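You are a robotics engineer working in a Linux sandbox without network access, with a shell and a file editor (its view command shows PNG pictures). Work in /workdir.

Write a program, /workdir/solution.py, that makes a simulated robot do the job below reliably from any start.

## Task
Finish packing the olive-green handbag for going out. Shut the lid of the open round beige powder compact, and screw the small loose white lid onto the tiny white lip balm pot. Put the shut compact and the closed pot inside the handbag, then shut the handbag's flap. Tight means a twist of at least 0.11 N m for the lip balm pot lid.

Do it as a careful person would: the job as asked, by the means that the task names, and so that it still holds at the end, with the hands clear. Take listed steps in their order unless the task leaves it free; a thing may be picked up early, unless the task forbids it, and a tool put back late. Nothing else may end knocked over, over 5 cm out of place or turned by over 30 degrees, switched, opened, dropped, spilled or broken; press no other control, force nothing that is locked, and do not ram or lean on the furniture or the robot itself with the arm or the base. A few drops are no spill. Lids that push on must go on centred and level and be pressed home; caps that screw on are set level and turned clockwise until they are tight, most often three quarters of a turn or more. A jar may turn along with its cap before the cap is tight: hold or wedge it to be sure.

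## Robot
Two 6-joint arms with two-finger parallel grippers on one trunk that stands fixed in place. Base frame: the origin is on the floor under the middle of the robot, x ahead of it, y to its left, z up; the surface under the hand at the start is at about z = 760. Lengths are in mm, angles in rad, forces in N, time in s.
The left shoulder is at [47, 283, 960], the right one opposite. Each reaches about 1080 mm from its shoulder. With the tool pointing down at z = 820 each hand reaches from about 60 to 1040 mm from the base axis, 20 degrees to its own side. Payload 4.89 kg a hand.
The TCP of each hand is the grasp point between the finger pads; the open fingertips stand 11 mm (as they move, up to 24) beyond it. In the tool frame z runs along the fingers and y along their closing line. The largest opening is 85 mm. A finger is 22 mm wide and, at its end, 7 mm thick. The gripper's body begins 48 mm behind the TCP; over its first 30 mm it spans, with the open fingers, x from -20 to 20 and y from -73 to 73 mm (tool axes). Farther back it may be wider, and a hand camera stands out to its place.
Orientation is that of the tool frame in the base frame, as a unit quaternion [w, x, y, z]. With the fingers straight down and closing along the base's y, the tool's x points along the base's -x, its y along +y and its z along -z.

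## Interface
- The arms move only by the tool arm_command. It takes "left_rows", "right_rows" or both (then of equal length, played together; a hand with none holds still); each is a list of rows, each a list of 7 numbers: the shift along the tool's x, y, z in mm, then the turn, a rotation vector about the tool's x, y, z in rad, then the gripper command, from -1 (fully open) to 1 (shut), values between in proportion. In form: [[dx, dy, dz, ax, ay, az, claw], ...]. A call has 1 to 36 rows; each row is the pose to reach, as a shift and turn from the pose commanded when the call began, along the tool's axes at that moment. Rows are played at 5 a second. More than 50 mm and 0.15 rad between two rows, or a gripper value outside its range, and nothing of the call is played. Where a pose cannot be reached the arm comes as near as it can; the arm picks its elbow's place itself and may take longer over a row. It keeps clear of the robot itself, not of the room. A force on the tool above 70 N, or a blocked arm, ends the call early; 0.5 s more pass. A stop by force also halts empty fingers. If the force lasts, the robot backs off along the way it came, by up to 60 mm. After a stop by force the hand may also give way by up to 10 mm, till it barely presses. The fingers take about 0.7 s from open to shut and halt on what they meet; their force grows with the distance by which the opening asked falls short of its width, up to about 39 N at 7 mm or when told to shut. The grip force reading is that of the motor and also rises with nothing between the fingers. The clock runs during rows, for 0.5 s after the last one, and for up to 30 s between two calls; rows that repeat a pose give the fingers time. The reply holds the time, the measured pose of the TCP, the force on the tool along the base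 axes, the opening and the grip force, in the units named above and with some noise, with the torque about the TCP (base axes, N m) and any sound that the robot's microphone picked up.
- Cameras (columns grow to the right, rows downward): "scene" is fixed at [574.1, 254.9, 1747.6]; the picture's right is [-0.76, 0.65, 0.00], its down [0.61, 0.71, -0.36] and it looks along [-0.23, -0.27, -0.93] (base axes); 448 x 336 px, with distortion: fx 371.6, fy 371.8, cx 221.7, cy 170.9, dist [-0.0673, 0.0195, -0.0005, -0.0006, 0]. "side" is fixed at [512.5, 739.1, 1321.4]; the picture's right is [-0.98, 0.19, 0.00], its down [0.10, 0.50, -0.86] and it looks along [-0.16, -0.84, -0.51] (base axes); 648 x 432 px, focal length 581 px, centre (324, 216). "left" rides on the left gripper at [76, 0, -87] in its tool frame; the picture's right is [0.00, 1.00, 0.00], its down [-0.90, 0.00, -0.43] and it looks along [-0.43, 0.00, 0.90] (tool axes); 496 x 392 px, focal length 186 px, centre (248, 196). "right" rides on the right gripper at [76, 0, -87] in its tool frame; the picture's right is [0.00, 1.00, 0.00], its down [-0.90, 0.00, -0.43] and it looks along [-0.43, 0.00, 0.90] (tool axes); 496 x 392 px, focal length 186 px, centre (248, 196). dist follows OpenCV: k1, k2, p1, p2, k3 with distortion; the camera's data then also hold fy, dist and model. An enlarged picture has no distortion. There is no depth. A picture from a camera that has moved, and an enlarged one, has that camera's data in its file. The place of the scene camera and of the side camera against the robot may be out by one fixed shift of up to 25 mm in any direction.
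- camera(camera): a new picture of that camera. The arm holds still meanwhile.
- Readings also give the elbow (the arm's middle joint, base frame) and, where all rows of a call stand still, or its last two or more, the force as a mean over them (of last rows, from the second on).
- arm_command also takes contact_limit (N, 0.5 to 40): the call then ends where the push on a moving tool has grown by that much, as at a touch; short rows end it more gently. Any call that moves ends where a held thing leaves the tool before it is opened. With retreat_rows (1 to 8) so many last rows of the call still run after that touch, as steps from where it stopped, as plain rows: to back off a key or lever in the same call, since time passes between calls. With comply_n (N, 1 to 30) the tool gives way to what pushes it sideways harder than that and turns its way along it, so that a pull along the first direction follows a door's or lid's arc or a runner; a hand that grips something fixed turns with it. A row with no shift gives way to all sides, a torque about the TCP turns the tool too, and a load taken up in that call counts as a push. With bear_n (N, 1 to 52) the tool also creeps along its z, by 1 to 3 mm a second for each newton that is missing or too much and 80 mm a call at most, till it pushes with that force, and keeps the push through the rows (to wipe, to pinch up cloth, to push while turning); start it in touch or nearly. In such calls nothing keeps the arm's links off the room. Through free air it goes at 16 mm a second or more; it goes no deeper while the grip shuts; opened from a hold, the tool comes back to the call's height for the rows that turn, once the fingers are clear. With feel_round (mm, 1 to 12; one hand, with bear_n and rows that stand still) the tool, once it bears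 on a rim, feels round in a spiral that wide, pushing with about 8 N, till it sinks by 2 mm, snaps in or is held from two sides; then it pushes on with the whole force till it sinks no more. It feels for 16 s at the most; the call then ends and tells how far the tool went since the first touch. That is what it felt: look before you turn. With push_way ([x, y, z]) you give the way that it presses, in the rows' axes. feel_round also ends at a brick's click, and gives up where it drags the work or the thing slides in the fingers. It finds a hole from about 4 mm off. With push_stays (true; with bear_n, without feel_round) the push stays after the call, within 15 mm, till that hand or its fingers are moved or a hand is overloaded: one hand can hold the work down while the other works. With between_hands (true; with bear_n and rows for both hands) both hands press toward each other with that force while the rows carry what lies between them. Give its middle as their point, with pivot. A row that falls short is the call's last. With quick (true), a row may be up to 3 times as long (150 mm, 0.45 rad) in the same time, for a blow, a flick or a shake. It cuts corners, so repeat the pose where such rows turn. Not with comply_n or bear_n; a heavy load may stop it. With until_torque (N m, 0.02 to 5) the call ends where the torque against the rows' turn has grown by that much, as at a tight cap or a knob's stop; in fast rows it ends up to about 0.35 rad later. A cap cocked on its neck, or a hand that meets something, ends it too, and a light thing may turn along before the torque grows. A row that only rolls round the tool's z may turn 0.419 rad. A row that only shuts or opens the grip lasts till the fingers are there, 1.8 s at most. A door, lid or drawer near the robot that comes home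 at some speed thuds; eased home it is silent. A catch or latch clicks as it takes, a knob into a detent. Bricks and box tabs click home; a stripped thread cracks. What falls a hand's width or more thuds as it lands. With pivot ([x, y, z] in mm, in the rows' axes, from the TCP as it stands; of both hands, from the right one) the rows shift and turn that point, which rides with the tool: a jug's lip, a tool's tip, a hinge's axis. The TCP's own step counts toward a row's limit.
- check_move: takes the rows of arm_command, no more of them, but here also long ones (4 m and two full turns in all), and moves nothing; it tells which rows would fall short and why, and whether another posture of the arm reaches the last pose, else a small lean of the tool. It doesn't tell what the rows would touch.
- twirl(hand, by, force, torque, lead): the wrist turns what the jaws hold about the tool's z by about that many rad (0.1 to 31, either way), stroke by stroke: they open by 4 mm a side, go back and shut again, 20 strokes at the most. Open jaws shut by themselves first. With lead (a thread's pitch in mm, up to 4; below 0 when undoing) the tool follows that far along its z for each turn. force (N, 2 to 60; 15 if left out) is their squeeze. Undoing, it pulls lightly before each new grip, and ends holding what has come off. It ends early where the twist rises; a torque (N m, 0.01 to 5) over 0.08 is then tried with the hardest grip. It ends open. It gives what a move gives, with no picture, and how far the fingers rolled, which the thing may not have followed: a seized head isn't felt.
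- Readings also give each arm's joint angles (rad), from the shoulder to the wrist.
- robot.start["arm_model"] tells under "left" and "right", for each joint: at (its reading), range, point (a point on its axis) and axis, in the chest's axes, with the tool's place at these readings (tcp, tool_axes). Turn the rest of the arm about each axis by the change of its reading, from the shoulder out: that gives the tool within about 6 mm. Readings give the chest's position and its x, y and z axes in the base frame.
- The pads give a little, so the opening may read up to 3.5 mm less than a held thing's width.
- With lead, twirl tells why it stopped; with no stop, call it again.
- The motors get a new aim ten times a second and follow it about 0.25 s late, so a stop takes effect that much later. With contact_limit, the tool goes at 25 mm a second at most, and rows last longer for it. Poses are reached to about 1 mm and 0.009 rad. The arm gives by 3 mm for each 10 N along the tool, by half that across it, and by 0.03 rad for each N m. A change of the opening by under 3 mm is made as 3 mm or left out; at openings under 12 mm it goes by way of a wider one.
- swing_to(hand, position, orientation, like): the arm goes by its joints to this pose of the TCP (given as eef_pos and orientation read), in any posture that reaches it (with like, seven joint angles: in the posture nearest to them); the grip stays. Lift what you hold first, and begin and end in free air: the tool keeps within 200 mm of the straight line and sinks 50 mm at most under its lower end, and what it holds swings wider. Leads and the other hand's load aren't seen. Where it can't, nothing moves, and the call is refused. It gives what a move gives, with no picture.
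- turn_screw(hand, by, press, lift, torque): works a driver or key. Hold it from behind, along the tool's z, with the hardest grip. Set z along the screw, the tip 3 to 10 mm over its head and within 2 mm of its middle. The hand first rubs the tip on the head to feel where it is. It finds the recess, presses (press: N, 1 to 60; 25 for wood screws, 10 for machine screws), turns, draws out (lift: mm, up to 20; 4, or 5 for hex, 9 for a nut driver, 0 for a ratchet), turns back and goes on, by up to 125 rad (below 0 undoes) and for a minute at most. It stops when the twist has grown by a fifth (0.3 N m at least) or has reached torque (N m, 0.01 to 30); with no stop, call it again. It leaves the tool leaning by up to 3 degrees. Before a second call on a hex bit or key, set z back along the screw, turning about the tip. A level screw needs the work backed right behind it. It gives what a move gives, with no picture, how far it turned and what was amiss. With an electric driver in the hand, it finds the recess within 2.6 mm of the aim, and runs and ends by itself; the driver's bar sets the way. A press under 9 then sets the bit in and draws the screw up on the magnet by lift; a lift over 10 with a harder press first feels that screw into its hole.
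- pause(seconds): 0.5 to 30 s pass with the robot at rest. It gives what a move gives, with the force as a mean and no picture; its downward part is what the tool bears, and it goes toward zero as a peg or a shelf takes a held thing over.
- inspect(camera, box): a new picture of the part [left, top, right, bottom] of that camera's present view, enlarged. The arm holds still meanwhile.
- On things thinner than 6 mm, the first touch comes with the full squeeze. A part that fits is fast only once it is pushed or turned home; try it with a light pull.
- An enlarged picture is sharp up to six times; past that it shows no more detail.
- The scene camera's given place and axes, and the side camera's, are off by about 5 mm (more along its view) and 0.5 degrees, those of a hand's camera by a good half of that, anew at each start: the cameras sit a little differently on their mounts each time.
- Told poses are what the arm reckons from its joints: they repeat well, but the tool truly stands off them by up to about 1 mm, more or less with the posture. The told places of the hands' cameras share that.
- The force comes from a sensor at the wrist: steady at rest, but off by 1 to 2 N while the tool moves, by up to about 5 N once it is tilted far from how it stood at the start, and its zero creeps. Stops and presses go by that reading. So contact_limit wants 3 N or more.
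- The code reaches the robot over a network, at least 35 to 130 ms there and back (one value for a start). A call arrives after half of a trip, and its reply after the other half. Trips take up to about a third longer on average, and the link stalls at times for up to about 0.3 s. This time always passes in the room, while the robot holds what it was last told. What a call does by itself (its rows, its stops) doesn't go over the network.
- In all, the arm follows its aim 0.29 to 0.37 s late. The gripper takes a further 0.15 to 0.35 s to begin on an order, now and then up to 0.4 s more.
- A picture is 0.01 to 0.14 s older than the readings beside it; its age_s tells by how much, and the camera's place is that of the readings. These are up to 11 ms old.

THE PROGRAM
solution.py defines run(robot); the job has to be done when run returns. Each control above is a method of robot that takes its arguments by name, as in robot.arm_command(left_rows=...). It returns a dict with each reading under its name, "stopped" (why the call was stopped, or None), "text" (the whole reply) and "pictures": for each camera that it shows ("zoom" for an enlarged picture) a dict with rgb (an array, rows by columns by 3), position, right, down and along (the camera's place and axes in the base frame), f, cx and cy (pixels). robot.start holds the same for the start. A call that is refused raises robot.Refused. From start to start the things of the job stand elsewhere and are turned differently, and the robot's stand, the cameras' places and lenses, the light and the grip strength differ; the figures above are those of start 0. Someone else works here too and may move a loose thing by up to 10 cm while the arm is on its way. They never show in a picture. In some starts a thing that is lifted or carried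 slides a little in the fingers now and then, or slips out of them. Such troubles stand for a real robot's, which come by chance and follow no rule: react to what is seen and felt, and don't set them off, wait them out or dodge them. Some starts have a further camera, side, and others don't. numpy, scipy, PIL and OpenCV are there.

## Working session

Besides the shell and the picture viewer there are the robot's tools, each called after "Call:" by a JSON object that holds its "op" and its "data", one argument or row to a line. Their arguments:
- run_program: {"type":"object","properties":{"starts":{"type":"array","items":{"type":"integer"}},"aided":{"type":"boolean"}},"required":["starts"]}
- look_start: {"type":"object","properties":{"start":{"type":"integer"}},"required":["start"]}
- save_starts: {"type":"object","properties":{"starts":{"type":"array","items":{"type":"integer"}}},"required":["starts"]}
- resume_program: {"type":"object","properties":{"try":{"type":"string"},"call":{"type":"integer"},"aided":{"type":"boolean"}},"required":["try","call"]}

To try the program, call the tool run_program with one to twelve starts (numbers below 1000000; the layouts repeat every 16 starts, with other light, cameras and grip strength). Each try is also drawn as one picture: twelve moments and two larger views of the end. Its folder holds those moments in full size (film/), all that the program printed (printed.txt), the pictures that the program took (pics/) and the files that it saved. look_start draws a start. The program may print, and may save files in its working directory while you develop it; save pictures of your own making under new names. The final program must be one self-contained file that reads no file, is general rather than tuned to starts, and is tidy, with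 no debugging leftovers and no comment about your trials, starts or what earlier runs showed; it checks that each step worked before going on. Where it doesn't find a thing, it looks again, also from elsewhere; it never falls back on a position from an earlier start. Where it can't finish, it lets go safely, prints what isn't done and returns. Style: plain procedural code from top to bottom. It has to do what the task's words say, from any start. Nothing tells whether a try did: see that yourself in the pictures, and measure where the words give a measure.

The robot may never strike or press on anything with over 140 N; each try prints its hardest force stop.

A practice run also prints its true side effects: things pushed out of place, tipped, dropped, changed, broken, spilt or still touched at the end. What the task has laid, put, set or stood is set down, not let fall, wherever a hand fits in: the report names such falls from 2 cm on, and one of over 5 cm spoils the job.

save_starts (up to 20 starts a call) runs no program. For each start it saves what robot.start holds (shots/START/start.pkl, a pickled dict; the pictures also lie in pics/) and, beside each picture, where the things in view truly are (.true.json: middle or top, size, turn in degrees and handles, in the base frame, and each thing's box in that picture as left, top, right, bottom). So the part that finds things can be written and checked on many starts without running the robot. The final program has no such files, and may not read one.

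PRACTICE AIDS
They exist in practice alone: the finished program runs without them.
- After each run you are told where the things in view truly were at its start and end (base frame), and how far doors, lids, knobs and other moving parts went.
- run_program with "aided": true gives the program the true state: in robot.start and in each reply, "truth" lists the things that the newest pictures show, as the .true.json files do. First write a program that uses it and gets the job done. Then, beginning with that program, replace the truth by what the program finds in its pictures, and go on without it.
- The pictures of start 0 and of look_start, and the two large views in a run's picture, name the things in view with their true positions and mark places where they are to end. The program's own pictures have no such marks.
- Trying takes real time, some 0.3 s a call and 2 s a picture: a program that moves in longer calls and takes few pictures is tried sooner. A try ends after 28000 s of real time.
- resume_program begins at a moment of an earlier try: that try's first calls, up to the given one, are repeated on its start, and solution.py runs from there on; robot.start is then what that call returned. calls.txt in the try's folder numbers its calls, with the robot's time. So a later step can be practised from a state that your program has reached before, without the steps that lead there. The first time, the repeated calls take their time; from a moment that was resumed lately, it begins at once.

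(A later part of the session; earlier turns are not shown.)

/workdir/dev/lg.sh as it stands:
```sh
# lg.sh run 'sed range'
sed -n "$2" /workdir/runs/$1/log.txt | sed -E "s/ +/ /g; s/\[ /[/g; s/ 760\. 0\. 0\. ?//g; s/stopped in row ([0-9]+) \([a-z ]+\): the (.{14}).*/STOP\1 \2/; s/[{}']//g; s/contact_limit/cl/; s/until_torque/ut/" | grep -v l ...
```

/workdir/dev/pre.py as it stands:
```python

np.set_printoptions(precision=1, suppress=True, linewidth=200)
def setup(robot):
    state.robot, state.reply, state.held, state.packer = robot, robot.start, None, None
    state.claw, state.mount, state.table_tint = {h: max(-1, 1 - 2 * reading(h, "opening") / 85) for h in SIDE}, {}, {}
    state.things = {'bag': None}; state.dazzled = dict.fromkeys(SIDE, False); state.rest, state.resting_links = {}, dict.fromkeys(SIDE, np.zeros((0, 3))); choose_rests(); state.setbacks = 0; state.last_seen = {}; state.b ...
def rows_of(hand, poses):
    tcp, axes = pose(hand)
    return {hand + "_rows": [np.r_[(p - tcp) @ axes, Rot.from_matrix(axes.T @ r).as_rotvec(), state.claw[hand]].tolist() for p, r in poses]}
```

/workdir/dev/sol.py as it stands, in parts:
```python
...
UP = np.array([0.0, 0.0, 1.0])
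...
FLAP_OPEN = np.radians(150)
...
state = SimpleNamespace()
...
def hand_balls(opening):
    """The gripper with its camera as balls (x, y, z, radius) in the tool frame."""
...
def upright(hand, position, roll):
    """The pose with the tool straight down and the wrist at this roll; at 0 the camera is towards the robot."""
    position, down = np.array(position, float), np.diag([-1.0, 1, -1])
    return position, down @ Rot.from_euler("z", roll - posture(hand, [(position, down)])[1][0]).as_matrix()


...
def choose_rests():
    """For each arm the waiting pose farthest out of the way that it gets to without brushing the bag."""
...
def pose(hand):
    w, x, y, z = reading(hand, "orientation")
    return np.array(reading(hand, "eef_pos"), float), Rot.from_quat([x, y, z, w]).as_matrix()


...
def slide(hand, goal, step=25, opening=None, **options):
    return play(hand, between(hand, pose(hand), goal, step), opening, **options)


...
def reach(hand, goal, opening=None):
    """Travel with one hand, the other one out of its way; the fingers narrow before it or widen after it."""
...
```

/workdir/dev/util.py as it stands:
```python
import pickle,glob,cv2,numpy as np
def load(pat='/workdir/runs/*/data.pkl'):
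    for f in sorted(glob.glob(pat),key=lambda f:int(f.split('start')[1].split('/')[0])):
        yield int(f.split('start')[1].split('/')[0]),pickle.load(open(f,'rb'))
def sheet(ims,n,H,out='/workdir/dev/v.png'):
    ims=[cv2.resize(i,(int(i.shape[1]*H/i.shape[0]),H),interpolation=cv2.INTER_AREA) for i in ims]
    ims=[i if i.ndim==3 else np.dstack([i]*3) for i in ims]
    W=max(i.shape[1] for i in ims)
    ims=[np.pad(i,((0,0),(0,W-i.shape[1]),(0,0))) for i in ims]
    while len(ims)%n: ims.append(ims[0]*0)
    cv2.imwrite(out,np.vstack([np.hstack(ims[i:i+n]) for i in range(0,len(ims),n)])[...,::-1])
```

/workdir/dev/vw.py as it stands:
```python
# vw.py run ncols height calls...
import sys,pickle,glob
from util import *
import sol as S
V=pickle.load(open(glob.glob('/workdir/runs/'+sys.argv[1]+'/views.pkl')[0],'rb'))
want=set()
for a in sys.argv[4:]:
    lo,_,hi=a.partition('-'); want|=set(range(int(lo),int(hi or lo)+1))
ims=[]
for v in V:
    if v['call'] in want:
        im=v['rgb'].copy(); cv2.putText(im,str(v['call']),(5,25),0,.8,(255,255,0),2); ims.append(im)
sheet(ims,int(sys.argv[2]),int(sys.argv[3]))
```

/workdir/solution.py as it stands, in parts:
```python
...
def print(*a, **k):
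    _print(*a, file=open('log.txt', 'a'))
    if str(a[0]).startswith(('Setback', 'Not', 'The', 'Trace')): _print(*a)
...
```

Call:
{"op": "run_program", "data": {
  "starts": [64,65,66,67,68,69,70,71,72,73,74,75]
}}

```text
start 64: the program ran to its end; ended at 217 s after 89 calls; force stops 0; side effects: none; picture: runs/032_start64/film.png
truly, at the start (base frame, mm): beige compact lid middle [436.0, -206.0, 804.0], turned to 100.1 degrees (shut 0.0, open 120.0); lip balm pot middle [312.0, -124.0, 771.0], turned 81.0 degrees; olive handbag top [573.0, 171.0, 766.0], turned -162.0 degrees; powder compact middle [407.0, -174.0, 766.0], turned -138.0 degrees; olive handbag flap middle [605.0, 74.0, 951.0], turned to 150.0 degrees (shut 0.0, open 150.0); olive handbag middle [573.0, 171.0, 830.0], turned -162.0 degrees
truly, at the end (base frame, mm): beige compact lid middle [605.0, 186.0, 783.0], turned to -0.0 degrees (shut 0.0, open 120.0); lip balm pot middle [534.0, 171.0, 777.0], turned 18.0 degrees; olive handbag top [572.0, 174.0, 766.0], turned -162.0 degrees; powder compact middle [605.0, 186.0, 772.0], turned -136.0 degrees; olive handbag flap middle [565.0, 195.0, 888.0], turned to -0.0 degrees (shut 0.0, open 150.0)
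truly, parts that move: beige compact lid turns from 0 (shut) to 120 (open) degrees: 100.1 at the start, -0 to 100.1 on the way, -0 at the end; olive handbag flap turns from 0 (shut) to 150 (open) degrees: 150 at the start, -0 to 150 on the way, -0 at the end; nude eyeshadow palette lid turns from 0 (shut) to 120 (open) degrees: -0 at the start, -0 to -0 on the way, -0 at the end; pink compact lid turns from 0 (shut) to 120 (open) degrees: -0 at the start, -0 to -0 on the way, -0 at the end; binder clip lever turns from 0 (shut) to 41 (open) degrees: -0 at the start, -0 to -0 on the way, -0 at the end; rose eyeshadow palette lid turns from 0 (shut) to 120 (open) degrees: -0 at the start, -0 to -0 on the way, -0 at the end
The handbag is packed and shut.

start 65: the program ran to its end; ended at 240 s after 101 calls; force stops 0; side effects: none; picture: runs/032_start65/film.png
truly, at the start (base frame, mm): beige compact lid middle [405.0, -445.0, 804.0], turned to 100.1 degrees (shut 0.0, open 120.0); lip balm pot middle [350.0, -224.0, 771.0], turned -94.0 degrees; olive handbag top [490.0, 107.0, 766.0], turned 145.0 degrees; powder compact middle [403.0, -401.0, 766.0], turned -178.0 degrees; olive handbag flap middle [432.0, 23.0, 951.0], turned to 150.0 degrees (shut 0.0, open 150.0); soft handbag middle [631.0, -750.0, 823.0]; olive handbag middle [490.0, 107.0, 830.0], turned 145.0 degrees; makeup brush middle [570.0, -490.0, 776.0], turned 94.0 degrees; makeup brush middle [635.0, -490.0, 776.0], turned 87.0 degrees; lip balm pot lid middle [360.0, -90.0, 765.0], turned 90.0 degrees
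truly, at the end (base frame, mm): beige compact lid middle [513.0, 91.0, 783.0], turned to -0.0 degrees (shut 0.0, open 120.0); lip balm pot middle [472.0, 147.0, 777.0], turned -165.0 degrees; olive handbag top [491.0, 108.0, 766.0], turned 145.0 degrees; powder compact middle [513.0, 91.0, 772.0], turned -170.0 degrees; olive handbag flap middle [503.0, 126.0, 888.0], turned to -0.0 degrees (shut 0.0, open 150.0)
truly, parts that move: beige compact lid turns from 0 (shut) to 120 (open) degrees: 100.1 at the start, -0 to 100.1 on the way, -0 at the end; olive handbag flap turns from 0 (shut) to 150 (open) degrees: 150 at the start, -0 to 150 on the way, -0 at the end; pink compact lid turns from 0 (shut) to 120 (open) degrees: -0 at the start, -0 to -0 on the way, -0 at the end; nude eyeshadow palette lid turns from 0 (shut) to 120 (open) degrees: -0 at the start, -0 to -0 on the way, -0 at the end; rose eyeshadow palette lid turns from 0 (shut) to 120 (open) degrees: -0 at the start, -0 to -0 on the way, -0 at the end; binder clip lever turns from 0 (shut) to 41 (open) degrees: -0 at the start, -0 to -0 on the way, -0 at the end; kitchen scale tare button slides from 0 (shut) to 2 (open) mm: -0 at the start, -0 to -0 on the way, -0 at the end
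The handbag is packed and shut.

start 66: the program ran to its end; ended at 263 s after 113 calls; force stops 0; side effects: none; picture: runs/032_start66/film.png
truly, at the start (base frame, mm): beige compact lid middle [443.0, -60.0, 804.0], turned to 100.1 degrees (shut 0.0, open 120.0); lip balm pot middle [457.0, -308.0, 771.0], turned 14.0 degrees; olive handbag top [556.0, 161.0, 766.0], turned 126.0 degrees; powder compact middle [413.0, -92.0, 766.0], turned -43.0 degrees; olive handbag flap middle [473.0, 101.0, 951.0], turned to 150.0 degrees (shut 0.0, open 150.0)
truly, at the end (base frame, mm): beige compact lid middle [541.0, 187.0, 783.0], turned to -0.0 degrees (shut 0.0, open 120.0); lip balm pot middle [575.0, 137.0, 777.0], turned -47.0 degrees; olive handbag top [557.0, 162.0, 766.0], turned 126.0 degrees; powder compact middle [541.0, 187.0, 772.0], turned -16.0 degrees; olive handbag flap middle [575.0, 175.0, 888.0], turned to -0.0 degrees (shut 0.0, open 150.0)
truly, parts that move: beige compact lid turns from 0 (shut) to 120 (open) degrees: 100.1 at the start, -0 to 100.3 on the way, -0 at the end; olive handbag flap turns from 0 (shut) to 150 (open) degrees: 150 at the start, -0 to 150 on the way, -0 at the end; nude eyeshadow palette lid turns from 0 (shut) to 120 (open) degrees: -0 at the start, -0 to -0 on the way, -0 at the end; binder clip lever turns from 0 (shut) to 41 (open) degrees: -0 at the start, -0 to -0 on the way, -0 at the end; rose eyeshadow palette lid turns from 0 (shut) to 120 (open) degrees: -0 at the start, -0 to -0 on the way, -0 at the end; pink compact lid turns from 0 (shut) to 120 (open) degrees: -0 at the start, -0 to -0 on the way, -0 at the end; kitchen scale tare button slides from 0 (shut) to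 2 (open) mm: -0 at the start, -0 to -0 on the way, -0 at the end
The handbag is packed and shut.

start 67: the program ran to its end; ended at 232 s after 100 calls; force stops 0; side effects: none; picture: runs/032_start67/film.png
truly, at the start (base frame, mm): beige compact lid middle [558.0, -12.0, 804.0], turned to 100.1 degrees (shut 0.0, open 120.0); lip balm pot middle [366.0, -104.0, 771.0], turned -2.0 degrees; olive handbag top [441.0, 173.0, 766.0], turned -97.0 degrees; powder compact middle [596.0, 10.0, 766.0], turned 120.0 degrees; olive handbag flap middle [542.0, 160.0, 951.0], turned to 150.0 degrees (shut 0.0, open 150.0); olive handbag middle [441.0, 173.0, 830.0], turned -97.0 degrees; index card middle [565.0, 340.0, 760.0], turned -180.0 degrees; nude eyeshadow palette lid middle [610.0, -190.0, 771.0], turned to -0.0 degrees (shut 0.0, open 120.0); nude eyeshadow palette middle [610.0, -190.0, 764.0], turned -98.0 degrees; highlighter box middle [590.0, -80.0, 764.0], turned -48.0 degrees
truly, at the end (base frame, mm): beige compact lid middle [439.0, 203.0, 783.0], turned to -0.0 degrees (shut 0.0, open 120.0); lip balm pot middle [416.0, 141.0, 777.0], turned -76.0 degrees; olive handbag top [439.0, 173.0, 766.0], turned -98.0 degrees; powder compact middle [439.0, 203.0, 772.0], turned 151.0 degrees; olive handbag flap middle [417.0, 176.0, 888.0], turned to -0.0 degrees (shut 0.0, open 150.0)
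truly, parts that move: beige compact lid turns from 0 (shut) to 120 (open) degrees: 100.1 at the start, -0 to 100.1 on the way, -0 at the end; olive handbag flap turns from 0 (shut) to 150 (open) degrees: 150 at the start, -0 to 150 on the way, -0 at the end; nude eyeshadow palette lid turns from 0 (shut) to 120 (open) degrees: -0 at the start, -0 to -0 on the way, -0 at the end; binder clip lever turns from 0 (shut) to 41 (open) degrees: -0 at the start, -0 to -0 on the way, -0 at the end; rose eyeshadow palette lid turns from 0 (shut) to 120 (open) degrees: -0 at the start, -0 to -0 on the way, -0 at the end; kitchen scale tare button slides from 0 (shut) to 2 (open) mm: -0 at the start, -0 to -0 on the way, -0 at the end
The handbag is packed and shut.

start 68: the program ran to its end; ended at 211 s after 88 calls; force stops 0; side effects: none; picture: runs/032_start68/film.png
truly, at the start (base frame, mm): beige compact lid middle [479.0, -153.0, 804.0], turned to 100.1 degrees (shut 0.0, open 120.0); lip balm pot middle [428.0, -88.0, 771.0], turned -3.0 degrees; olive handbag top [569.0, 96.0, 766.0], turned 51.0 degrees; powder compact middle [467.0, -195.0, 766.0], turned -15.0 degrees; olive handbag flap middle [490.0, 161.0, 951.0], turned to 150.0 degrees (shut 0.0, open 150.0)
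truly, at the end (base frame, mm): beige compact lid middle [555.0, 68.0, 783.0], turned to -0.0 degrees (shut 0.0, open 120.0); lip balm pot middle [607.0, 109.0, 777.0], turned -89.0 degrees; olive handbag top [572.0, 93.0, 766.0], turned 51.0 degrees; powder compact middle [555.0, 68.0, 772.0], turned 22.0 degrees; olive handbag flap middle [589.0, 79.0, 888.0], turned to -0.0 degrees (shut 0.0, open 150.0)
truly, parts that move: beige compact lid turns from 0 (shut) to 120 (open) degrees: 100.1 at the start, -0 to 100.1 on the way, -0 at the end; olive handbag flap turns from 0 (shut) to 150 (open) degrees: 150 at the start, -0 to 150 on the way, -0 at the end; nude eyeshadow palette lid turns from 0 (shut) to 120 (open) degrees: -0 at the start, -0 to -0 on the way, -0 at the end; binder clip lever turns from 0 (shut) to 41 (open) degrees: -0 at the start, -0 to -0 on the way, -0 at the end; rose eyeshadow palette lid turns from 0 (shut) to 120 (open) degrees: -0 at the start, -0 to -0 on the way, -0 at the end; kitchen scale tare button slides from 0 (shut) to 2 (open) mm: -0 at the start, -0 to -0 on the way, -0 at the end
The handbag is packed and shut.

start 69: the program ran to its end; ended at 700 s after 461 calls; force stops 0; side effects: none; picture: runs/032_start69/film.png
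truly, at the start (base frame, mm): beige compact lid middle [528.0, -153.0, 804.0], turned to 100.1 degrees (shut 0.0, open 120.0); lip balm pot middle [324.0, -108.0, 771.0], turned -91.0 degrees; olive handbag top [593.0, 214.0, 766.0], turned -155.0 degrees; powder compact middle [489.0, -173.0, 766.0], turned -63.0 degrees; olive handbag flap middle [637.0, 121.0, 950.0], turned to 150.0 degrees (shut 0.0, open 150.0); olive handbag middle [593.0, 214.0, 830.0], turned -155.0 degrees; nude eyeshadow palette lid middle [660.0, -190.0, 771.0], turned to -0.0 degrees (shut 0.0, open 120.0); nude eyeshadow palette middle [660.0, -190.0, 764.0], turned -98.0 degrees; highlighter box middle [640.0, -80.0, 764.0], turned -48.0 degrees
truly, at the end (base frame, mm): beige compact lid middle [515.0, -210.0, 800.0], turned to 46.4 degrees (shut 0.0, open 120.0); lip balm pot middle [324.0, -108.0, 771.0], turned -91.0 degrees; olive handbag top [593.0, 214.0, 766.0], turned -155.0 degrees; powder compact middle [509.0, -223.0, 766.0], turned -23.0 degrees; olive handbag flap middle [637.0, 121.0, 950.0], turned to 150.0 degrees (shut 0.0, open 150.0)
truly, parts that move: beige compact lid turns from 0 (shut) to 120 (open) degrees: 100.1 at the start, 46.4 to 100.1 on the way, 46.4 at the end; olive handbag flap turns from 0 (shut) to 150 (open) degrees: 150 at the start, 150 to 150 on the way, 150 at the end; nude eyeshadow palette lid turns from 0 (shut) to 120 (open) degrees: -0 at the start, -0 to -0 on the way, -0 at the end; desk fan vanes turns from 0 (shut) to 180 (open) degrees: -0 at the start, -0 to -0 on the way, -0 at the end; binder clip lever turns from 0 (shut) to 41 (open) degrees: -0 at the start, -0 to -0 on the way, -0 at the end; rose eyeshadow palette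 lid turns from 0 (shut) to 120 (open) degrees: -0 at the start, -0 to -0 on the way, -0 at the end; pink compact lid turns from 0 (shut) to 120 (open) degrees: -0 at the start, -0 to -0 on the way, -0 at the end; water spray bottle trigger turns from 0 (shut) to 20 (open) degrees: -0 at the start, -0 to -0 on the way, -0 at the end
Setback: the compact did not shut
Setback: not to be seen: open compact
Setback: not to be seen: open compact
Setback: not to be seen: open compact
Setback: not to be seen: open compact
Setback: not to be seen: open compact
Setback: not to be seen: open compact
Setback: not to be seen: open compact
Not done: shutting the compact, screwing the lid on, tightening the lid, packing the compact, packing the pot, shutting the flap

start 70: the program ran to its end; ended at 279 s after 117 calls; force stops 0; side effects: none; picture: runs/032_start70/film.png
truly, at the start (base frame, mm): beige compact lid middle [284.0, -269.0, 804.0], turned to 100.1 degrees (shut 0.0, open 120.0); lip balm pot middle [528.0, -270.0, 771.0], turned -161.0 degrees; olive handbag top [564.0, 156.0, 766.0], turned 81.0 degrees; powder compact middle [310.0, -234.0, 766.0], turned 143.0 degrees; olive handbag flap middle [463.0, 172.0, 951.0], turned to 150.0 degrees (shut 0.0, open 150.0); olive handbag middle [564.0, 156.0, 830.0], turned 81.0 degrees
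truly, at the end (base frame, mm): beige compact lid middle [570.0, 189.0, 783.0], turned to -0.0 degrees (shut 0.0, open 120.0); lip balm pot middle [562.0, 114.0, 777.0], turned 134.0 degrees; olive handbag top [566.0, 156.0, 766.0], turned 81.0 degrees; powder compact middle [570.0, 189.0, 772.0], turned 167.0 degrees; olive handbag flap middle [587.0, 153.0, 888.0], turned to -0.0 degrees (shut 0.0, open 150.0)
truly, parts that move: beige compact lid turns from 0 (shut) to 120 (open) degrees: 100.1 at the start, -0 to 104.3 on the way, -0 at the end; olive handbag flap turns from 0 (shut) to 150 (open) degrees: 150 at the start, -0 to 150 on the way, -0 at the end; nude eyeshadow palette lid turns from 0 (shut) to 120 (open) degrees: -0 at the start, -0 to -0 on the way, -0 at the end; binder clip lever turns from 0 (shut) to 41 (open) degrees: -0 at the start, -0 to -0 on the way, -0 at the end; pink compact lid turns from 0 (shut) to 120 (open) degrees: -0 at the start, -0 to -0 on the way, -0 at the end; rose eyeshadow palette lid turns from 0 (shut) to 120 (open) degrees: -0 at the start, -0 to -0 on the way, -0 at the end; kitchen scale tare button slides from 0 (shut) to 2 (open) mm: -0 at the start, -0 to -0 on the way, -0 at the end
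Setback: the open compact slipped out of the fingers
The handbag is packed and shut.

start 71: the program ran to its end; ended at 292 s after 118 calls; force stops 0; side effects: olive bag was pushed out of place; picture: runs/032_start71/film.png
truly, at the start (base frame, mm): beige compact lid middle [504.0, -79.0, 804.0], turned to 100.1 degrees (shut 0.0, open 120.0); lip balm pot middle [295.0, -69.0, 771.0], turned 98.0 degrees; olive handbag top [372.0, 334.0, 766.0], turned 32.0 degrees; powder compact middle [525.0, -41.0, 766.0], turned 151.0 degrees; olive handbag flap middle [318.0, 421.0, 951.0], turned to 150.0 degrees (shut 0.0, open 150.0); olive handbag middle [372.0, 334.0, 830.0], turned 32.0 degrees; lip balm pot lid middle [360.0, 10.0, 765.0], turned 90.0 degrees; highlighter box middle [640.0, -30.0, 764.0], turned -48.0 degrees
truly, at the end (base frame, mm): beige compact lid middle [387.0, 245.0, 783.0], turned to -0.0 degrees (shut 0.0, open 120.0); lip balm pot middle [445.0, 278.0, 777.0], turned 14.0 degrees; olive handbag top [413.0, 264.0, 766.0], turned 31.0 degrees; powder compact middle [387.0, 245.0, 772.0], turned 166.0 degrees; olive handbag flap middle [424.0, 245.0, 888.0], turned to -0.0 degrees (shut 0.0, open 150.0)
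truly, parts that move: beige compact lid turns from 0 (shut) to 120 (open) degrees: 100.1 at the start, -0 to 100.1 on the way, -0 at the end; olive handbag flap turns from 0 (shut) to 150 (open) degrees: 150 at the start, -0 to 150 on the way, -0 at the end; nude eyeshadow palette lid turns from 0 (shut) to 120 (open) degrees: -0 at the start, -0 to -0 on the way, -0 at the end; binder clip lever turns from 0 (shut) to 41 (open) degrees: -0 at the start, -0 to -0 on the way, -0 at the end; rose eyeshadow palette lid turns from 0 (shut) to 120 (open) degrees: -0 at the start, -0 to -0 on the way, -0 at the end; kitchen scale tare button slides from 0 (shut) to 2 (open) mm: -0 at the start, -0 to -0 on the way, -0 at the end
Setback: the fingers did not get the shut compact
Setback: the flap did not shut
The handbag is packed and shut.

start 72: the program ran to its end; ended at 402 s after 183 calls; force stops 0; side effects: none; picture: runs/032_start72/film.png
truly, at the start (base frame, mm): beige compact lid middle [578.0, -121.0, 804.0], turned to 100.1 degrees (shut 0.0, open 120.0); lip balm pot middle [644.0, -204.0, 771.0], turned -82.0 degrees; olive handbag top [437.0, 118.0, 766.0], turned -79.0 degrees; powder compact middle [587.0, -78.0, 766.0], turned 168.0 degrees; olive handbag flap middle [537.0, 138.0, 951.0], turned to 150.0 degrees (shut 0.0, open 150.0); olive handbag middle [437.0, 118.0, 830.0], turned -79.0 degrees
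truly, at the end (base frame, mm): beige compact lid middle [429.0, 152.0, 783.0], turned to -0.0 degrees (shut 0.0, open 120.0); lip balm pot middle [426.0, 84.0, 777.0], turned -121.0 degrees; olive handbag top [437.0, 121.0, 766.0], turned -78.0 degrees; powder compact middle [429.0, 152.0, 772.0], turned -169.0 degrees; olive handbag flap middle [416.0, 117.0, 888.0], turned to -0.0 degrees (shut 0.0, open 150.0)
truly, parts that move: beige compact lid turns from 0 (shut) to 120 (open) degrees: 100.1 at the start, -0 to 100.1 on the way, -0 at the end; olive handbag flap turns from 0 (shut) to 150 (open) degrees: 150 at the start, -0 to 150 on the way, -0 at the end; nude eyeshadow palette lid turns from 0 (shut) to 120 (open) degrees: -0 at the start, -0 to -0 on the way, -0 at the end; binder clip lever turns from 0 (shut) to 41 (open) degrees: -0 at the start, -0 to -0 on the way, -0 at the end; rose eyeshadow palette lid turns from 0 (shut) to 120 (open) degrees: -0 at the start, -0 to -0 on the way, -0 at the end; pink compact lid turns from 0 (shut) to 120 (open) degrees: -0 at the start, -0 to -0 on the way, -0 at the end; kitchen scale tare button slides from 0 (shut) to 2 (open) mm: -0 at the start, -0 to -0 on the way, -0 at the end
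Setback: the fingers did not get the pot
Setback: the fingers met something on the way to the lid
Setback: the fingers met something on the way to the lid
Setback: the fingers met something on the way to the lid
Setback: the fingers met something on the way to the lid
Setback: the fingers met something on the way to the lid
Setback: the fingers met something on the way to the lid
Setback: the closed pot slipped out of the fingers
The handbag is packed and shut.

start 73: the program ran to its end; ended at 217 s after 89 calls; force stops 0; side effects: none; picture: runs/032_start73/film.png
truly, at the start (base frame, mm): beige compact lid middle [519.0, -161.0, 804.0], turned to 100.1 degrees (shut 0.0, open 120.0); lip balm pot middle [378.0, -286.0, 771.0], turned 177.0 degrees; powder compact middle [504.0, -202.0, 766.0], turned -20.0 degrees; olive handbag flap middle [674.0, 163.0, 951.0], turned to 150.0 degrees (shut 0.0, open 150.0)
truly, at the end (base frame, mm): beige compact lid middle [566.0, 112.0, 783.0], turned to -0.0 degrees (shut 0.0, open 120.0); lip balm pot middle [613.0, 60.0, 777.0], turned 102.0 degrees; olive handbag top [597.0, 89.0, 766.0], turned -46.0 degrees; powder compact middle [566.0, 112.0, 772.0], turned -5.0 degrees; olive handbag flap middle [581.0, 74.0, 888.0], turned to -0.0 degrees (shut 0.0, open 150.0)
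truly, parts that move: beige compact lid turns from 0 (shut) to 120 (open) degrees: 100.1 at the start, -0 to 100.1 on the way, -0 at the end; olive handbag flap turns from 0 (shut) to 150 (open) degrees: 150 at the start, -0 to 150 on the way, -0 at the end; nude eyeshadow palette lid turns from 0 (shut) to 120 (open) degrees: -0 at the start, -0 to -0 on the way, -0 at the end; binder clip lever turns from 0 (shut) to 41 (open) degrees: -0 at the start, -0 to -0 on the way, -0 at the end; rose eyeshadow palette lid turns from 0 (shut) to 120 (open) degrees: -0 at the start, -0 to -0 on the way, -0 at the end; pink compact lid turns from 0 (shut) to 120 (open) degrees: -0 at the start, -0 to -0 on the way, -0 at the end; water spray bottle trigger turns from 0 (shut) to 20 (open) degrees: -0 at the start, -0 to -0 on the way, -0 at the end; desk fan vanes turns from 0 (shut) to 180 (open) degrees: -0 at the start, -0 to -0 on the way, -0 at the end
The handbag is packed and shut.

start 74: the program ran to its end; ended at 273 s after 116 calls; force stops 0; side effects: none; picture: runs/032_start74/film.png
truly, at the start (base frame, mm): beige compact lid middle [357.0, -255.0, 804.0], turned to 100.1 degrees (shut 0.0, open 120.0); lip balm pot middle [423.0, -124.0, 771.0], turned 71.0 degrees; olive handbag top [405.0, 50.0, 766.0], turned 33.0 degrees; powder compact middle [362.0, -298.0, 766.0], turned 7.0 degrees; olive handbag flap middle [349.0, 135.0, 951.0], turned to 150.0 degrees (shut 0.0, open 150.0); olive handbag middle [405.0, 50.0, 830.0], turned 33.0 degrees; makeup brush middle [520.0, -490.0, 776.0], turned 94.0 degrees; makeup brush middle [585.0, -490.0, 776.0], turned 87.0 degrees; nude eyeshadow palette lid middle [610.0, -240.0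, 771.0], turned to -0.0 degrees (shut 0.0, open 120.0); thin bangle middle [645.0, -345.0, 762.0], turned 120.0 degrees
truly, at the end (base frame, mm): beige compact lid middle [379.0, 33.0, 783.0], turned to -0.0 degrees (shut 0.0, open 120.0); lip balm pot middle [439.0, 61.0, 777.0], turned -6.0 degrees; olive handbag top [406.0, 48.0, 766.0], turned 33.0 degrees; powder compact middle [379.0, 33.0, 772.0], turned 38.0 degrees; olive handbag flap middle [418.0, 30.0, 888.0], turned to -0.0 degrees (shut 0.0, open 150.0)
truly, parts that move: beige compact lid turns from 0 (shut) to 120 (open) degrees: 100.1 at the start, -0 to 100.1 on the way, -0 at the end; olive handbag flap turns from 0 (shut) to 150 (open) degrees: 150 at the start, -0 to 150 on the way, -0 at the end; nude eyeshadow palette lid turns from 0 (shut) to 120 (open) degrees: -0 at the start, -0 to -0 on the way, -0 at the end; binder clip lever turns from 0 (shut) to 41 (open) degrees: -0 at the start, -0 to -0 on the way, -0 at the end; rose eyeshadow palette lid turns from 0 (shut) to 120 (open) degrees: -0 at the start, -0 to -0 on the way, -0 at the end; pink compact lid turns from 0 (shut) to 120 (open) degrees: -0 at the start, -0 to -0 on the way, -0 at the end; kitchen scale tare button slides from 0 (shut) to 2 (open) mm: -0 at the start, -0 to -0 on the way, -0 at the end
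Setback: the fingers did not get the shut compact
The handbag is packed and shut.

start 75: the program ran to its end; ended at 248 s after 103 calls; force stops 0; side effects: none; picture: runs/032_start75/film.png
truly, at the start (base frame, mm): beige compact lid middle [325.0, -12.0, 804.0], turned to 100.1 degrees (shut 0.0, open 120.0); lip balm pot middle [313.0, -242.0, 771.0], turned 12.0 degrees; olive handbag top [526.0, 161.0, 766.0], turned 81.0 degrees; powder compact middle [338.0, 30.0, 766.0], turned 162.0 degrees; olive handbag flap middle [425.0, 177.0, 951.0], turned to 150.0 degrees (shut 0.0, open 150.0); desk fan vanes middle [879.0, 480.0, 1025.0], turned to -0.0 degrees (shut 0.0, open 180.0); olive handbag middle [526.0, 161.0, 830.0], turned 81.0 degrees; kitchen scale tare button middle [524.0, 455.0, 779.0], slid to -0.0 (shut 0.0, open 2.0); index card middle [565.0, 340.0, 760.0], turned -180.0 degrees; kitchen scale middle [610.0, 510.0, 769.0], turned -90.0 degrees; index card middle [700.0, 340.0, 760.0], turned -180.0 degrees
truly, at the end (base frame, mm): beige compact lid middle [528.0, 129.0, 783.0], turned to -0.0 degrees (shut 0.0, open 120.0); lip balm pot middle [537.0, 190.0, 777.0], turned -61.0 degrees; olive handbag top [530.0, 161.0, 766.0], turned 81.0 degrees; powder compact middle [528.0, 129.0, 772.0], turned 162.0 degrees; olive handbag flap middle [551.0, 157.0, 888.0], turned to -0.0 degrees (shut 0.0, open 150.0)
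truly, parts that move: beige compact lid turns from 0 (shut) to 120 (open) degrees: 100.1 at the start, -0 to 100.2 on the way, -0 at the end; olive handbag flap turns from 0 (shut) to 150 (open) degrees: 150 at the start, -0 to 150 on the way, -0 at the end; desk fan vanes turns from 0 (shut) to 180 (open) degrees: -0 at the start, -0 to -0 on the way, -0 at the end; kitchen scale tare button slides from 0 (shut) to 2 (open) mm: -0 at the start, -0 to -0 on the way, -0 at the end; nude eyeshadow palette lid turns from 0 (shut) to 120 (open) degrees: -0 at the start, -0 to -0 on the way, -0 at the end; binder clip lever turns from 0 (shut) to 41 (open) degrees: -0 at the start, -0 to -0 on the way, -0 at the end; rose eyeshadow palette lid turns from 0 (shut) to 120 (open) degrees: -0 at the start, -0 to -0 on the way, -0 at the end; pink compact lid turns from 0 (shut) to 120 (open) degrees: -0 at the start, -0 to -0 on the way, -0 at the end
The handbag is packed and shut.
```

```bash
cd /workdir/dev; sh lg.sh 032_start69 '/===== shut_compact/,/not to be/p' | head -18 | cut -c1-140; echo; sh lg.sh 032_start71 '/===== shut_flap/,$p' | cut -c1-140; echo; sh lg.sh 032_start72 '/did not get the pot/,/===== tighten/p' | grep -E "STOP|plan_pick|rec lid" | cut -c1-140
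```

```text
===== shut_compact bag: [593.2 212.6 760. 205.4 150. ], open compact: [488.2 -173.4 760. 297. 100.2], pot: [323.2 -108.4], lid: [359.2 -40.3
#22 t30 r 14 ([340.3 -620.2 1228. ] R(yaw-58 tilt0)) F [0.1, 0.8, -0.2] Mz 0.01 o 85.2 
#23 t33 l 3 ([339.5 619.7 1232.1] R(yaw58 tilt0)) F [0.3, 0.4, -0.5] Mz -0.01 o 0.0 
#24 t39 l 24 ([560.4 -145.7 891.7] R(yaw-43 tilt0)) F [-0.1, 0.1, -0.1] Mz 0.0 o 0.0 
 rec open compact ((0.65 [489.4 -173.7]))
 fit_compact_lid (view [489.4 -173.7]) -> (0.47 [489.4 -173.7 760. 296.9 100.2]) 0.1s
#26 t44 l 18 ([476.1 -181.8 812.5] R(yaw-43 tilt0)) F [0.5, 0.2, 0.2] Mz 0.01 o 0.0 
#27 t46 l 6 bear_n: 10 ([476.2 -181.7 784.8] R(yaw-43 tilt0)) F [-2.6, 2.9, 11.4] Mz 0.0 o 0.0 
#28 t48 l 3 ([475.9 -181.7 849.9] R(yaw-43 tilt0)) F [0.1, -0.3, -0.3] Mz -0.02 o 84.7 
Setback: the compact did not shut
#29 t53 l 15 ([620.1 174.3 1199.5] R(yaw-30 tilt0)) F [0.0, -0.3, -0.1] Mz -0.01 o 84.7 
 fit_bag (view [-0. -0.]) -> (0.60 [593.4 212.9 760. 205.3 150. ]) 0.3s
 fit bag [593.4 212.9 760. 205.3 150. ] (0.64 [593. 213.1 760. 205.4 150. ])
#32 t58 l 15 ([340.4 620.1 1228.4] R(yaw58 tilt0)) F [0.0, -0.5, -0.6] Mz -0.02 o 84.7 
#33 t62 r 14 ([557.3 -212.4 1200. ] R(yaw-30 tilt0)) F [0.0, 0.1, 0.1] Mz 0.02 o 85.2 
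 rec open compact ((0.29 [522.2 -209.6]))
 rec open compact ((0.29 [522. -209.8]))
#37 t65 r 8 ([516. -200.6 1200.5] R(yaw0 tilt0)) F [0.4, 0.5, -0.4] Mz 0.0 o 85.2 

===== shut_flap bag: [371.2 333.2 760. 31.8 150. ]
#101 t234 r 27 ([341.4 -620.8 1228. ] R(yaw-58 tilt0)) F [0.0, 0.2, -0.1] Mz 0.0 o 33.7 
#102 t237 l 3 ([399.5 449.8 1399.9] R(yaw28 tilt0)) F [1.2, 0.1, -0.2] Mz -0.02 o 0.0 
#103 t241 l 16 ([283.4 474. 1035.3] R(yaw117 tilt10)) F [0.1, -1.0, -0.1] Mz -0.01 o 0.0 
#104 t245 l 3 cl: 4 ([284. 473.8 966. ] R(yaw117 tilt10)) F [-0.4, -0.4, -0.1] Mz -0.02 o 0.0 
#105 t251 l 22 ([353.8 360.2 1011.9] R(yaw117 tilt9)) F [-1.4, 0.7, 1.3] Mz -0.04 o 0.0 
#106 t253 l 5 ([354.1 359.9 1131.3] R(yaw117 tilt9)) F [0.6, 0.0, -0.8] Mz 0.0 o 0.0 
#107 t255 l 5 ([456.9 357.4 1130.2] R(yaw117 tilt9)) F [1.1, 0.2, -0.5] Mz 0.02 o 0.0 
#109 t267 l 54 cl: 5 ([457. 357.6 939.1] R(yaw117 tilt10)) F [1.3, -0.1, 0.2] Mz 0.0 o 0.0 STOP17 force on the t
#110 t270 l 8 ([455.2 356.9 1129.4] R(yaw117 tilt9)) F [0.5, 0.2, -0.2] Mz -0.03 o 0.0 
Setback: the flap did not shut
#111 t272 l 7 ([331.4 407.5 1200.8] R(yaw90 tilt0)) F [1.1, -0.9, -1.0] Mz -0.01 o 0.0 
 fit_bag (view [0. 0.]) -> (0.58 [410.2 266.1 760. 31.4 150. ]) 0.3s
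 fit bag [410.2 266.1 760. 31.4 150. ] (0.63 [409.7 265.9 760. 31.1 150. ])
#114 t276 l 7 ([324.3 407.1 1036.1] R(yaw119 tilt0)) F [1.4, -0.1, -0.1] Mz -0.02 o 0.0 
#115 t280 l 3 cl: 4 ([325. 407.8 965.4] R(yaw119 tilt0)) F [0.3, -0.9, -0.2] Mz -0.01 o 0.0 
#116 t286 l 22 ([392.7 293.4 1010.4] R(yaw119 tilt0)) F [-0.1, 0.0, -0.5] Mz -0.02 o 0.0 click
#117 t288 l 5 ([392.9 293.7 1130.5] R(yaw119 tilt0)) F [0.1, -0.2, -0.4] Mz -0.02 o 0.0 
#118 t292 l 16 ([400.9 449.2 1400.1] R(yaw28 tilt0)) F [-0.3, 0.0, -0.2] Mz -0.03 o 0.0 
The handbag is packed and shut.

 plan_pick (lid (right) (0) -2.80) -> (right R(yaw112 tilt0)) 0.1s
 rec lid ((0.76 [410.3 -39.6]))
#47 t86 r 6 cl: 8 ([410.6 -39.7 797. ] R(yaw112 tilt0)) F [0.2, 0.1, 0.4] Mz 0.0 o 42.4 STOP6 force on the t
 rec lid ((0.90 [410.3 -38.7]))
 plan_pick (lid (right) (0) -2.80) -> (right R(yaw-70 tilt0)) 0.1s
 rec lid ((0.80 [410.3 -40.]))
#58 t109 r 6 cl: 8 ([410.7 -39.7 796.1] R(yaw-70 tilt0)) F [0.3, -0.6, 0.0] Mz 0.01 o 42.4 STOP7 force on the t
 rec lid ((0.88 [409.7 -39.9]))
 plan_pick (lid (right) (0) -2.80) -> (right R(yaw112 tilt0)) 0.1s
 rec lid ((0.76 [410.1 -39.5]))
#68 t128 r 6 cl: 8 ([410.8 -39.3 797.5] R(yaw112 tilt0)) F [0.1, -0.5, -0.4] Mz 0.01 o 42.4 STOP6 force on the t
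 rec lid ((0.90 [410.3 -40.]))
 plan_pick (lid (right) (0) -2.80) -> (right R(yaw112 tilt0)) 0.1s
 rec lid ((0.76 [410.2 -39.9]))
#78 t148 r 6 cl: 8 ([410.5 -39.4 796.8] R(yaw112 tilt0)) F [0.3, -0.7, 0.2] Mz 0.01 o 42.4 STOP6 force on the t
 rec lid ((0.88 [410. -40.]))
 plan_pick (lid (right) (0) -2.80) -> (right R(yaw112 tilt0)) 0.1s
 rec lid ((0.77 [410.2 -39.6]))
#88 t165 r 6 cl: 8 ([410.6 -39.5 797. ] R(yaw112 tilt0)) F [0.4, -0.1, 0.4] Mz 0.0 o 42.4 STOP6 force on the t
 rec lid ((0.87 [410. -39.8]))
 plan_pick (lid (right) (0) -2.80) -> (right R(yaw20 tilt0)) 0.1s
 rec lid ((0.77 [410. -39.9]))
#98 t185 r 6 cl: 8 ([410.7 -39. 795.4] R(yaw20 tilt0)) F [0.7, -0.3, 0.2] Mz -0.01 o 42.4 STOP7 force on the t
 rec lid ((0.95 [408.2 -39.6]))
 plan_pick (lid (right) (0) -2.80) -> (right R(yaw112 tilt0)) 0.0s
 rec lid ((0.75 [410.3 -39.5]))
```

View /workdir/runs/032_start71/film.png

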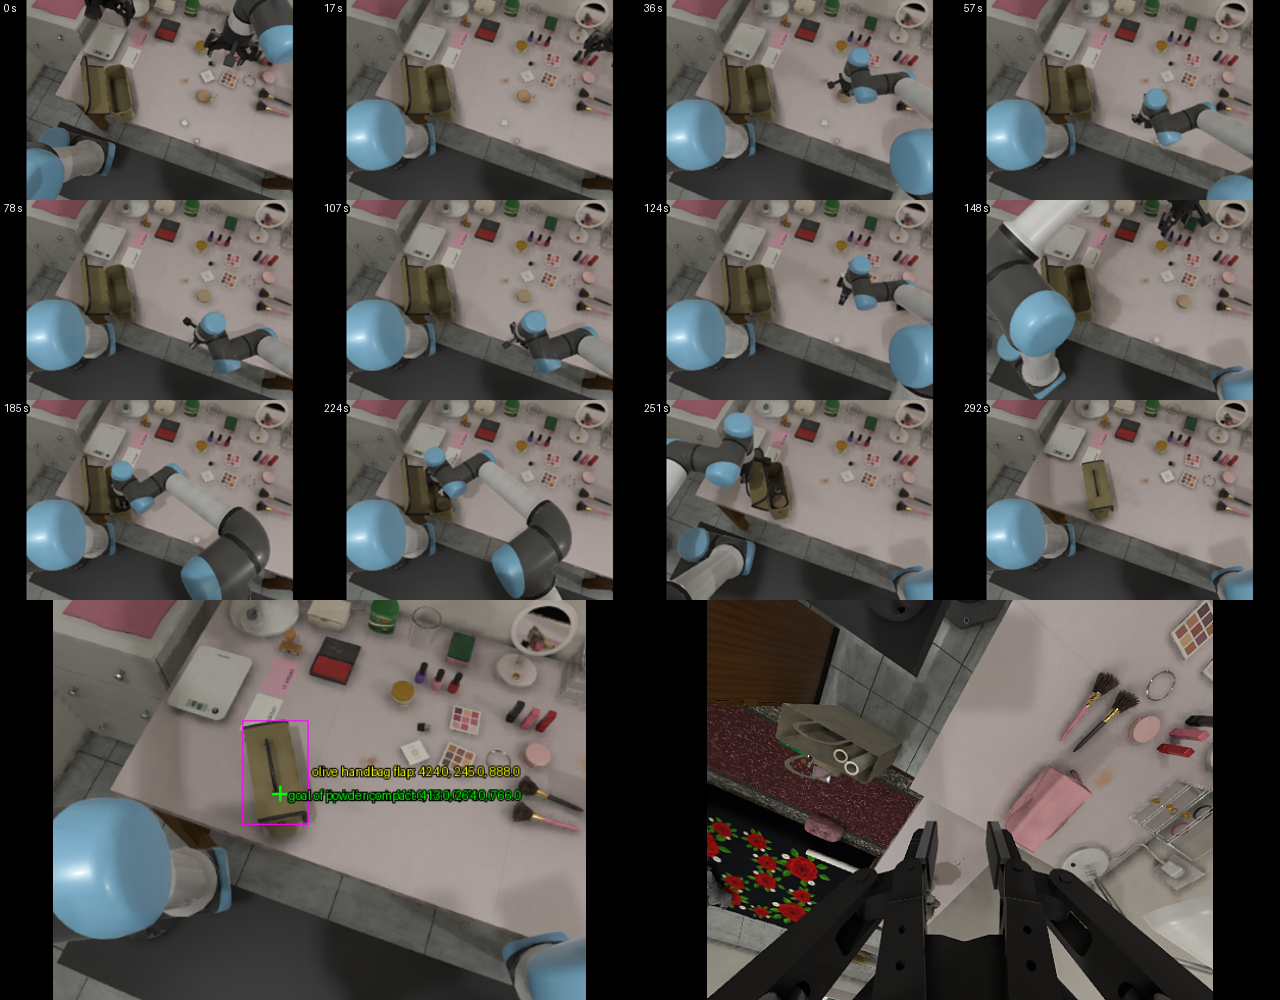

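```bash
cd /workdir/dev; grep -E "^#(47|58) " ../runs/032_start72/log.txt; sh lg.sh 032_start72 '/===== screw/,/===== tighten/p' | grep -E "^#(3[0-9]|10[6-9]|11[0-9]) " | grep -v " 1[0-9][0-9][0-9]\." | cut -c1-130; python3 vw.py 032_start72 4 300 46 52-57 97
```

```text
#47 t86 r 6 {'contact_limit': 8} ([410.6 -39.7 797. ] R(yaw112 tilt0)) F [0.2, 0.1, 0.4] Mz 0.0 o 42.4 stopped in row 6 (right hand): the force on the tool changed by as much as was asked; the commanded pose now lies on the row's line, as far along as the tool got 
#58 t109 r 6 {'contact_limit': 8} ([410.7 -39.7 796.1] R(yaw-70 tilt0)) F [0.3, -0.6, 0.0] Mz 0.01 o 42.4 stopped in row 7 (right hand): the force on the tool changed by as much as was asked; the commanded pose now lies on the row's line, as far along as the tool got 
#30 t46 r 8 ([644.5 -204.1 855.9] R(yaw-152 tilt0)) F [0.3, -0.1, -0.4] Mz -0.01 o 42.0 
#32 t50 r 6 cl: 8 ([644.9 -204.1 787.5] R(yaw-152 tilt0)) F [0.3, -0.7, -0.3] Mz 0.0 o 42.0 
#33 t51 r 1 ([644.8 -204.1 787.6] R(yaw-152 tilt0)) F [0.3, 0.0, 0.2] Mz 0.01 o 42.0 
#34 t54 r 3 ([643.9 -203.9 787.4] R(yaw-152 tilt0)) F [0.4, 0.0, 0.5] Mz 0.0 o 0.0 
#35 t56 r 3 ([643.9 -203.9 787.4] R(yaw-152 tilt0)) F [0.4, -0.1, 0.6] Mz 0.0 o 42.4 
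#36 t57 r 3 ([645.2 -203.3 856.4] R(yaw-152 tilt0)) F [0.1, 0.2, -0.4] Mz -0.01 o 42.4 
#108 t213 r 29 ([406. -40.1 856.4] R(yaw112 tilt0)) F [0.3, -1.1, 0.2] Mz 0.0 o 42.4 
#110 t217 r 6 cl: 8 ([411.1 -39.9 786.5] R(yaw112 tilt0)) F [0.5, 0.2, 1.0] Mz 0.0 o 42.4 
#111 t218 r 1 ([410.2 -39.5 786.7] R(yaw112 tilt0)) F [0.9, -0.6, 0.7] Mz 0.01 o 42.4 
#112 t220 r 3 ([410.2 -39.5 786.7] R(yaw112 tilt0)) F [1.0, -0.5, 0.8] Mz 0.01 o 26.8 
#113 t222 r 5 ([409.9 -39.3 856.5] R(yaw112 tilt0)) F [0.3, -0.6, 0.3] Mz 0.0 o 26.8 
#114 t226 r 13 ([646.8 -271.7 866.3] R(yaw164 tilt0)) F [0.6, -0.3, 0.0] Mz 0.0 o 26.8 
#117 t229 r 6 ([645. -272.5 812.3] R(yaw164 tilt0)) F [0.6, -0.6, 0.6] Mz 0.02 o 26.8 
#118 t231 r 8 bear_n: 10 ([645.8 -272.4 804.4] R(yaw164 tilt0)) F [-0.9, -0.6, 10.2] Mz 0.02 o 26.8 
#119 t239 r 34 bear_n: 10, ut: 0.25 ([646. -272.2 801.8] R(yaw-150 tilt0)) F [0.1, -1.0, 10.1] Mz 0.01 o 26.8 
```

View /workdir/dev/v.png

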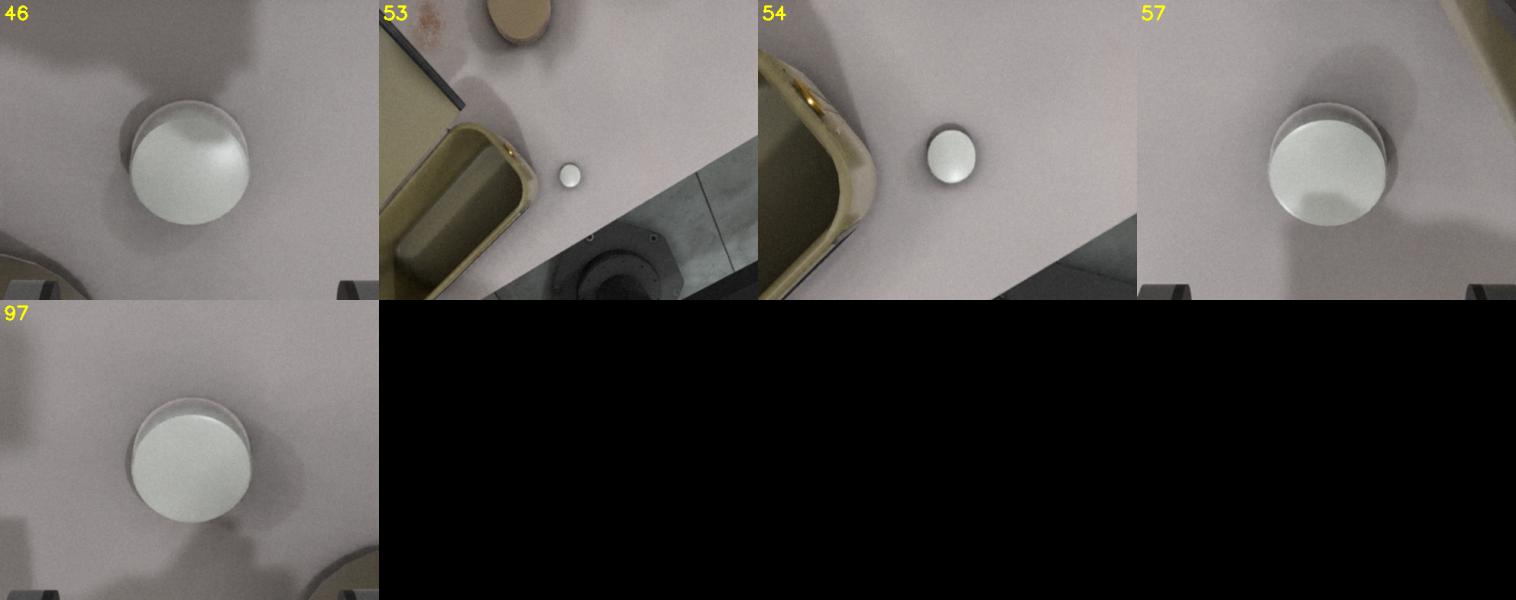

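```bash
cd /workdir/dev; sh lg.sh 032_start72 '1,$p' | grep -E "fit bag" | sed -E 's/.*\(//' | tr '\n' ' '; cat sol.py pre.py > ../solution.py; cat >> ../solution.py <<'EOF'
def run(robot):
    setup(robot); h = 'right'
    def bagnow():
        t = [t for t in robot.camera(camera='scene')['truth'] if t['name'] == 'olive handbag']
        if t: state.things['bag'] = np.array([*(t[0].get('top') or t[0]['centre'])[:2], 760, np.radians(t[0]['yaw']), FLAP_OPEN])
        return state.things['bag'], bool(t)
    b, _ = bagnow(); choose_rests()
    for roll in np.arange(-2.95, 2.96, np.pi / 10):
        n = np.array([np.sin(b[3]), -np.cos(b[3]), 0]); wall = b[:3] + 47.5 * n + 28 * UP
        ax = upright(h, wall + 50 * n, roll)[1]; B = hand_balls(27); B = B[B[:, 2] + B[:, 3] > -112]
        d = -n @ ax; model = (B[:, :3] @ d + np.sqrt(B[:, 3] ** 2 - np.maximum(-112 - B[:, 2], 0) ** 2)).max()
        reach(h, (wall + (model + 25) * n, ax), 27)
        slide(h, (wall + (model - 3) * n, ax), 3); p = pose(h)[0]
        slide(h, (wall + 125 * n, ax), 20)
        b, seen = bagnow()
        print('dir %d model %.0f real %.0f' % (np.degrees(np.arctan2(d[1], d[0])), model, (p - b[:3]) @ [np.sin(b[3]), -np.cos(b[3]), 0] - 47.5), '' if seen else '?', end='; ')
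EOF
```

```text
0.68 [435.2 117.9 760. 281.2 150. ]) 0.67 [435.8 117.8 760. 281.1 150. ]) 0.49 [437.2 118.7 760. 281.3 150. ]) 0.60 [437.3 118. 760. 281.3 150. ]) 0.52 [437.6 118.8 760. 281.3 150. ]) 0.49 [437.4 119.7 760. 281.3 150. ]) 0.49 [437.9 119.4 760. 281.3 150. ]) 0.67 [437.3 120.4 760. 281.6 150. ]) 0.51 [438.7 121.6 760. 281.5 150. ]) 0.66 [437.6 121.7 760. 281.6 150. ]) 0.58 [439.1 121.7 760. 281.7 150. ]) 
```

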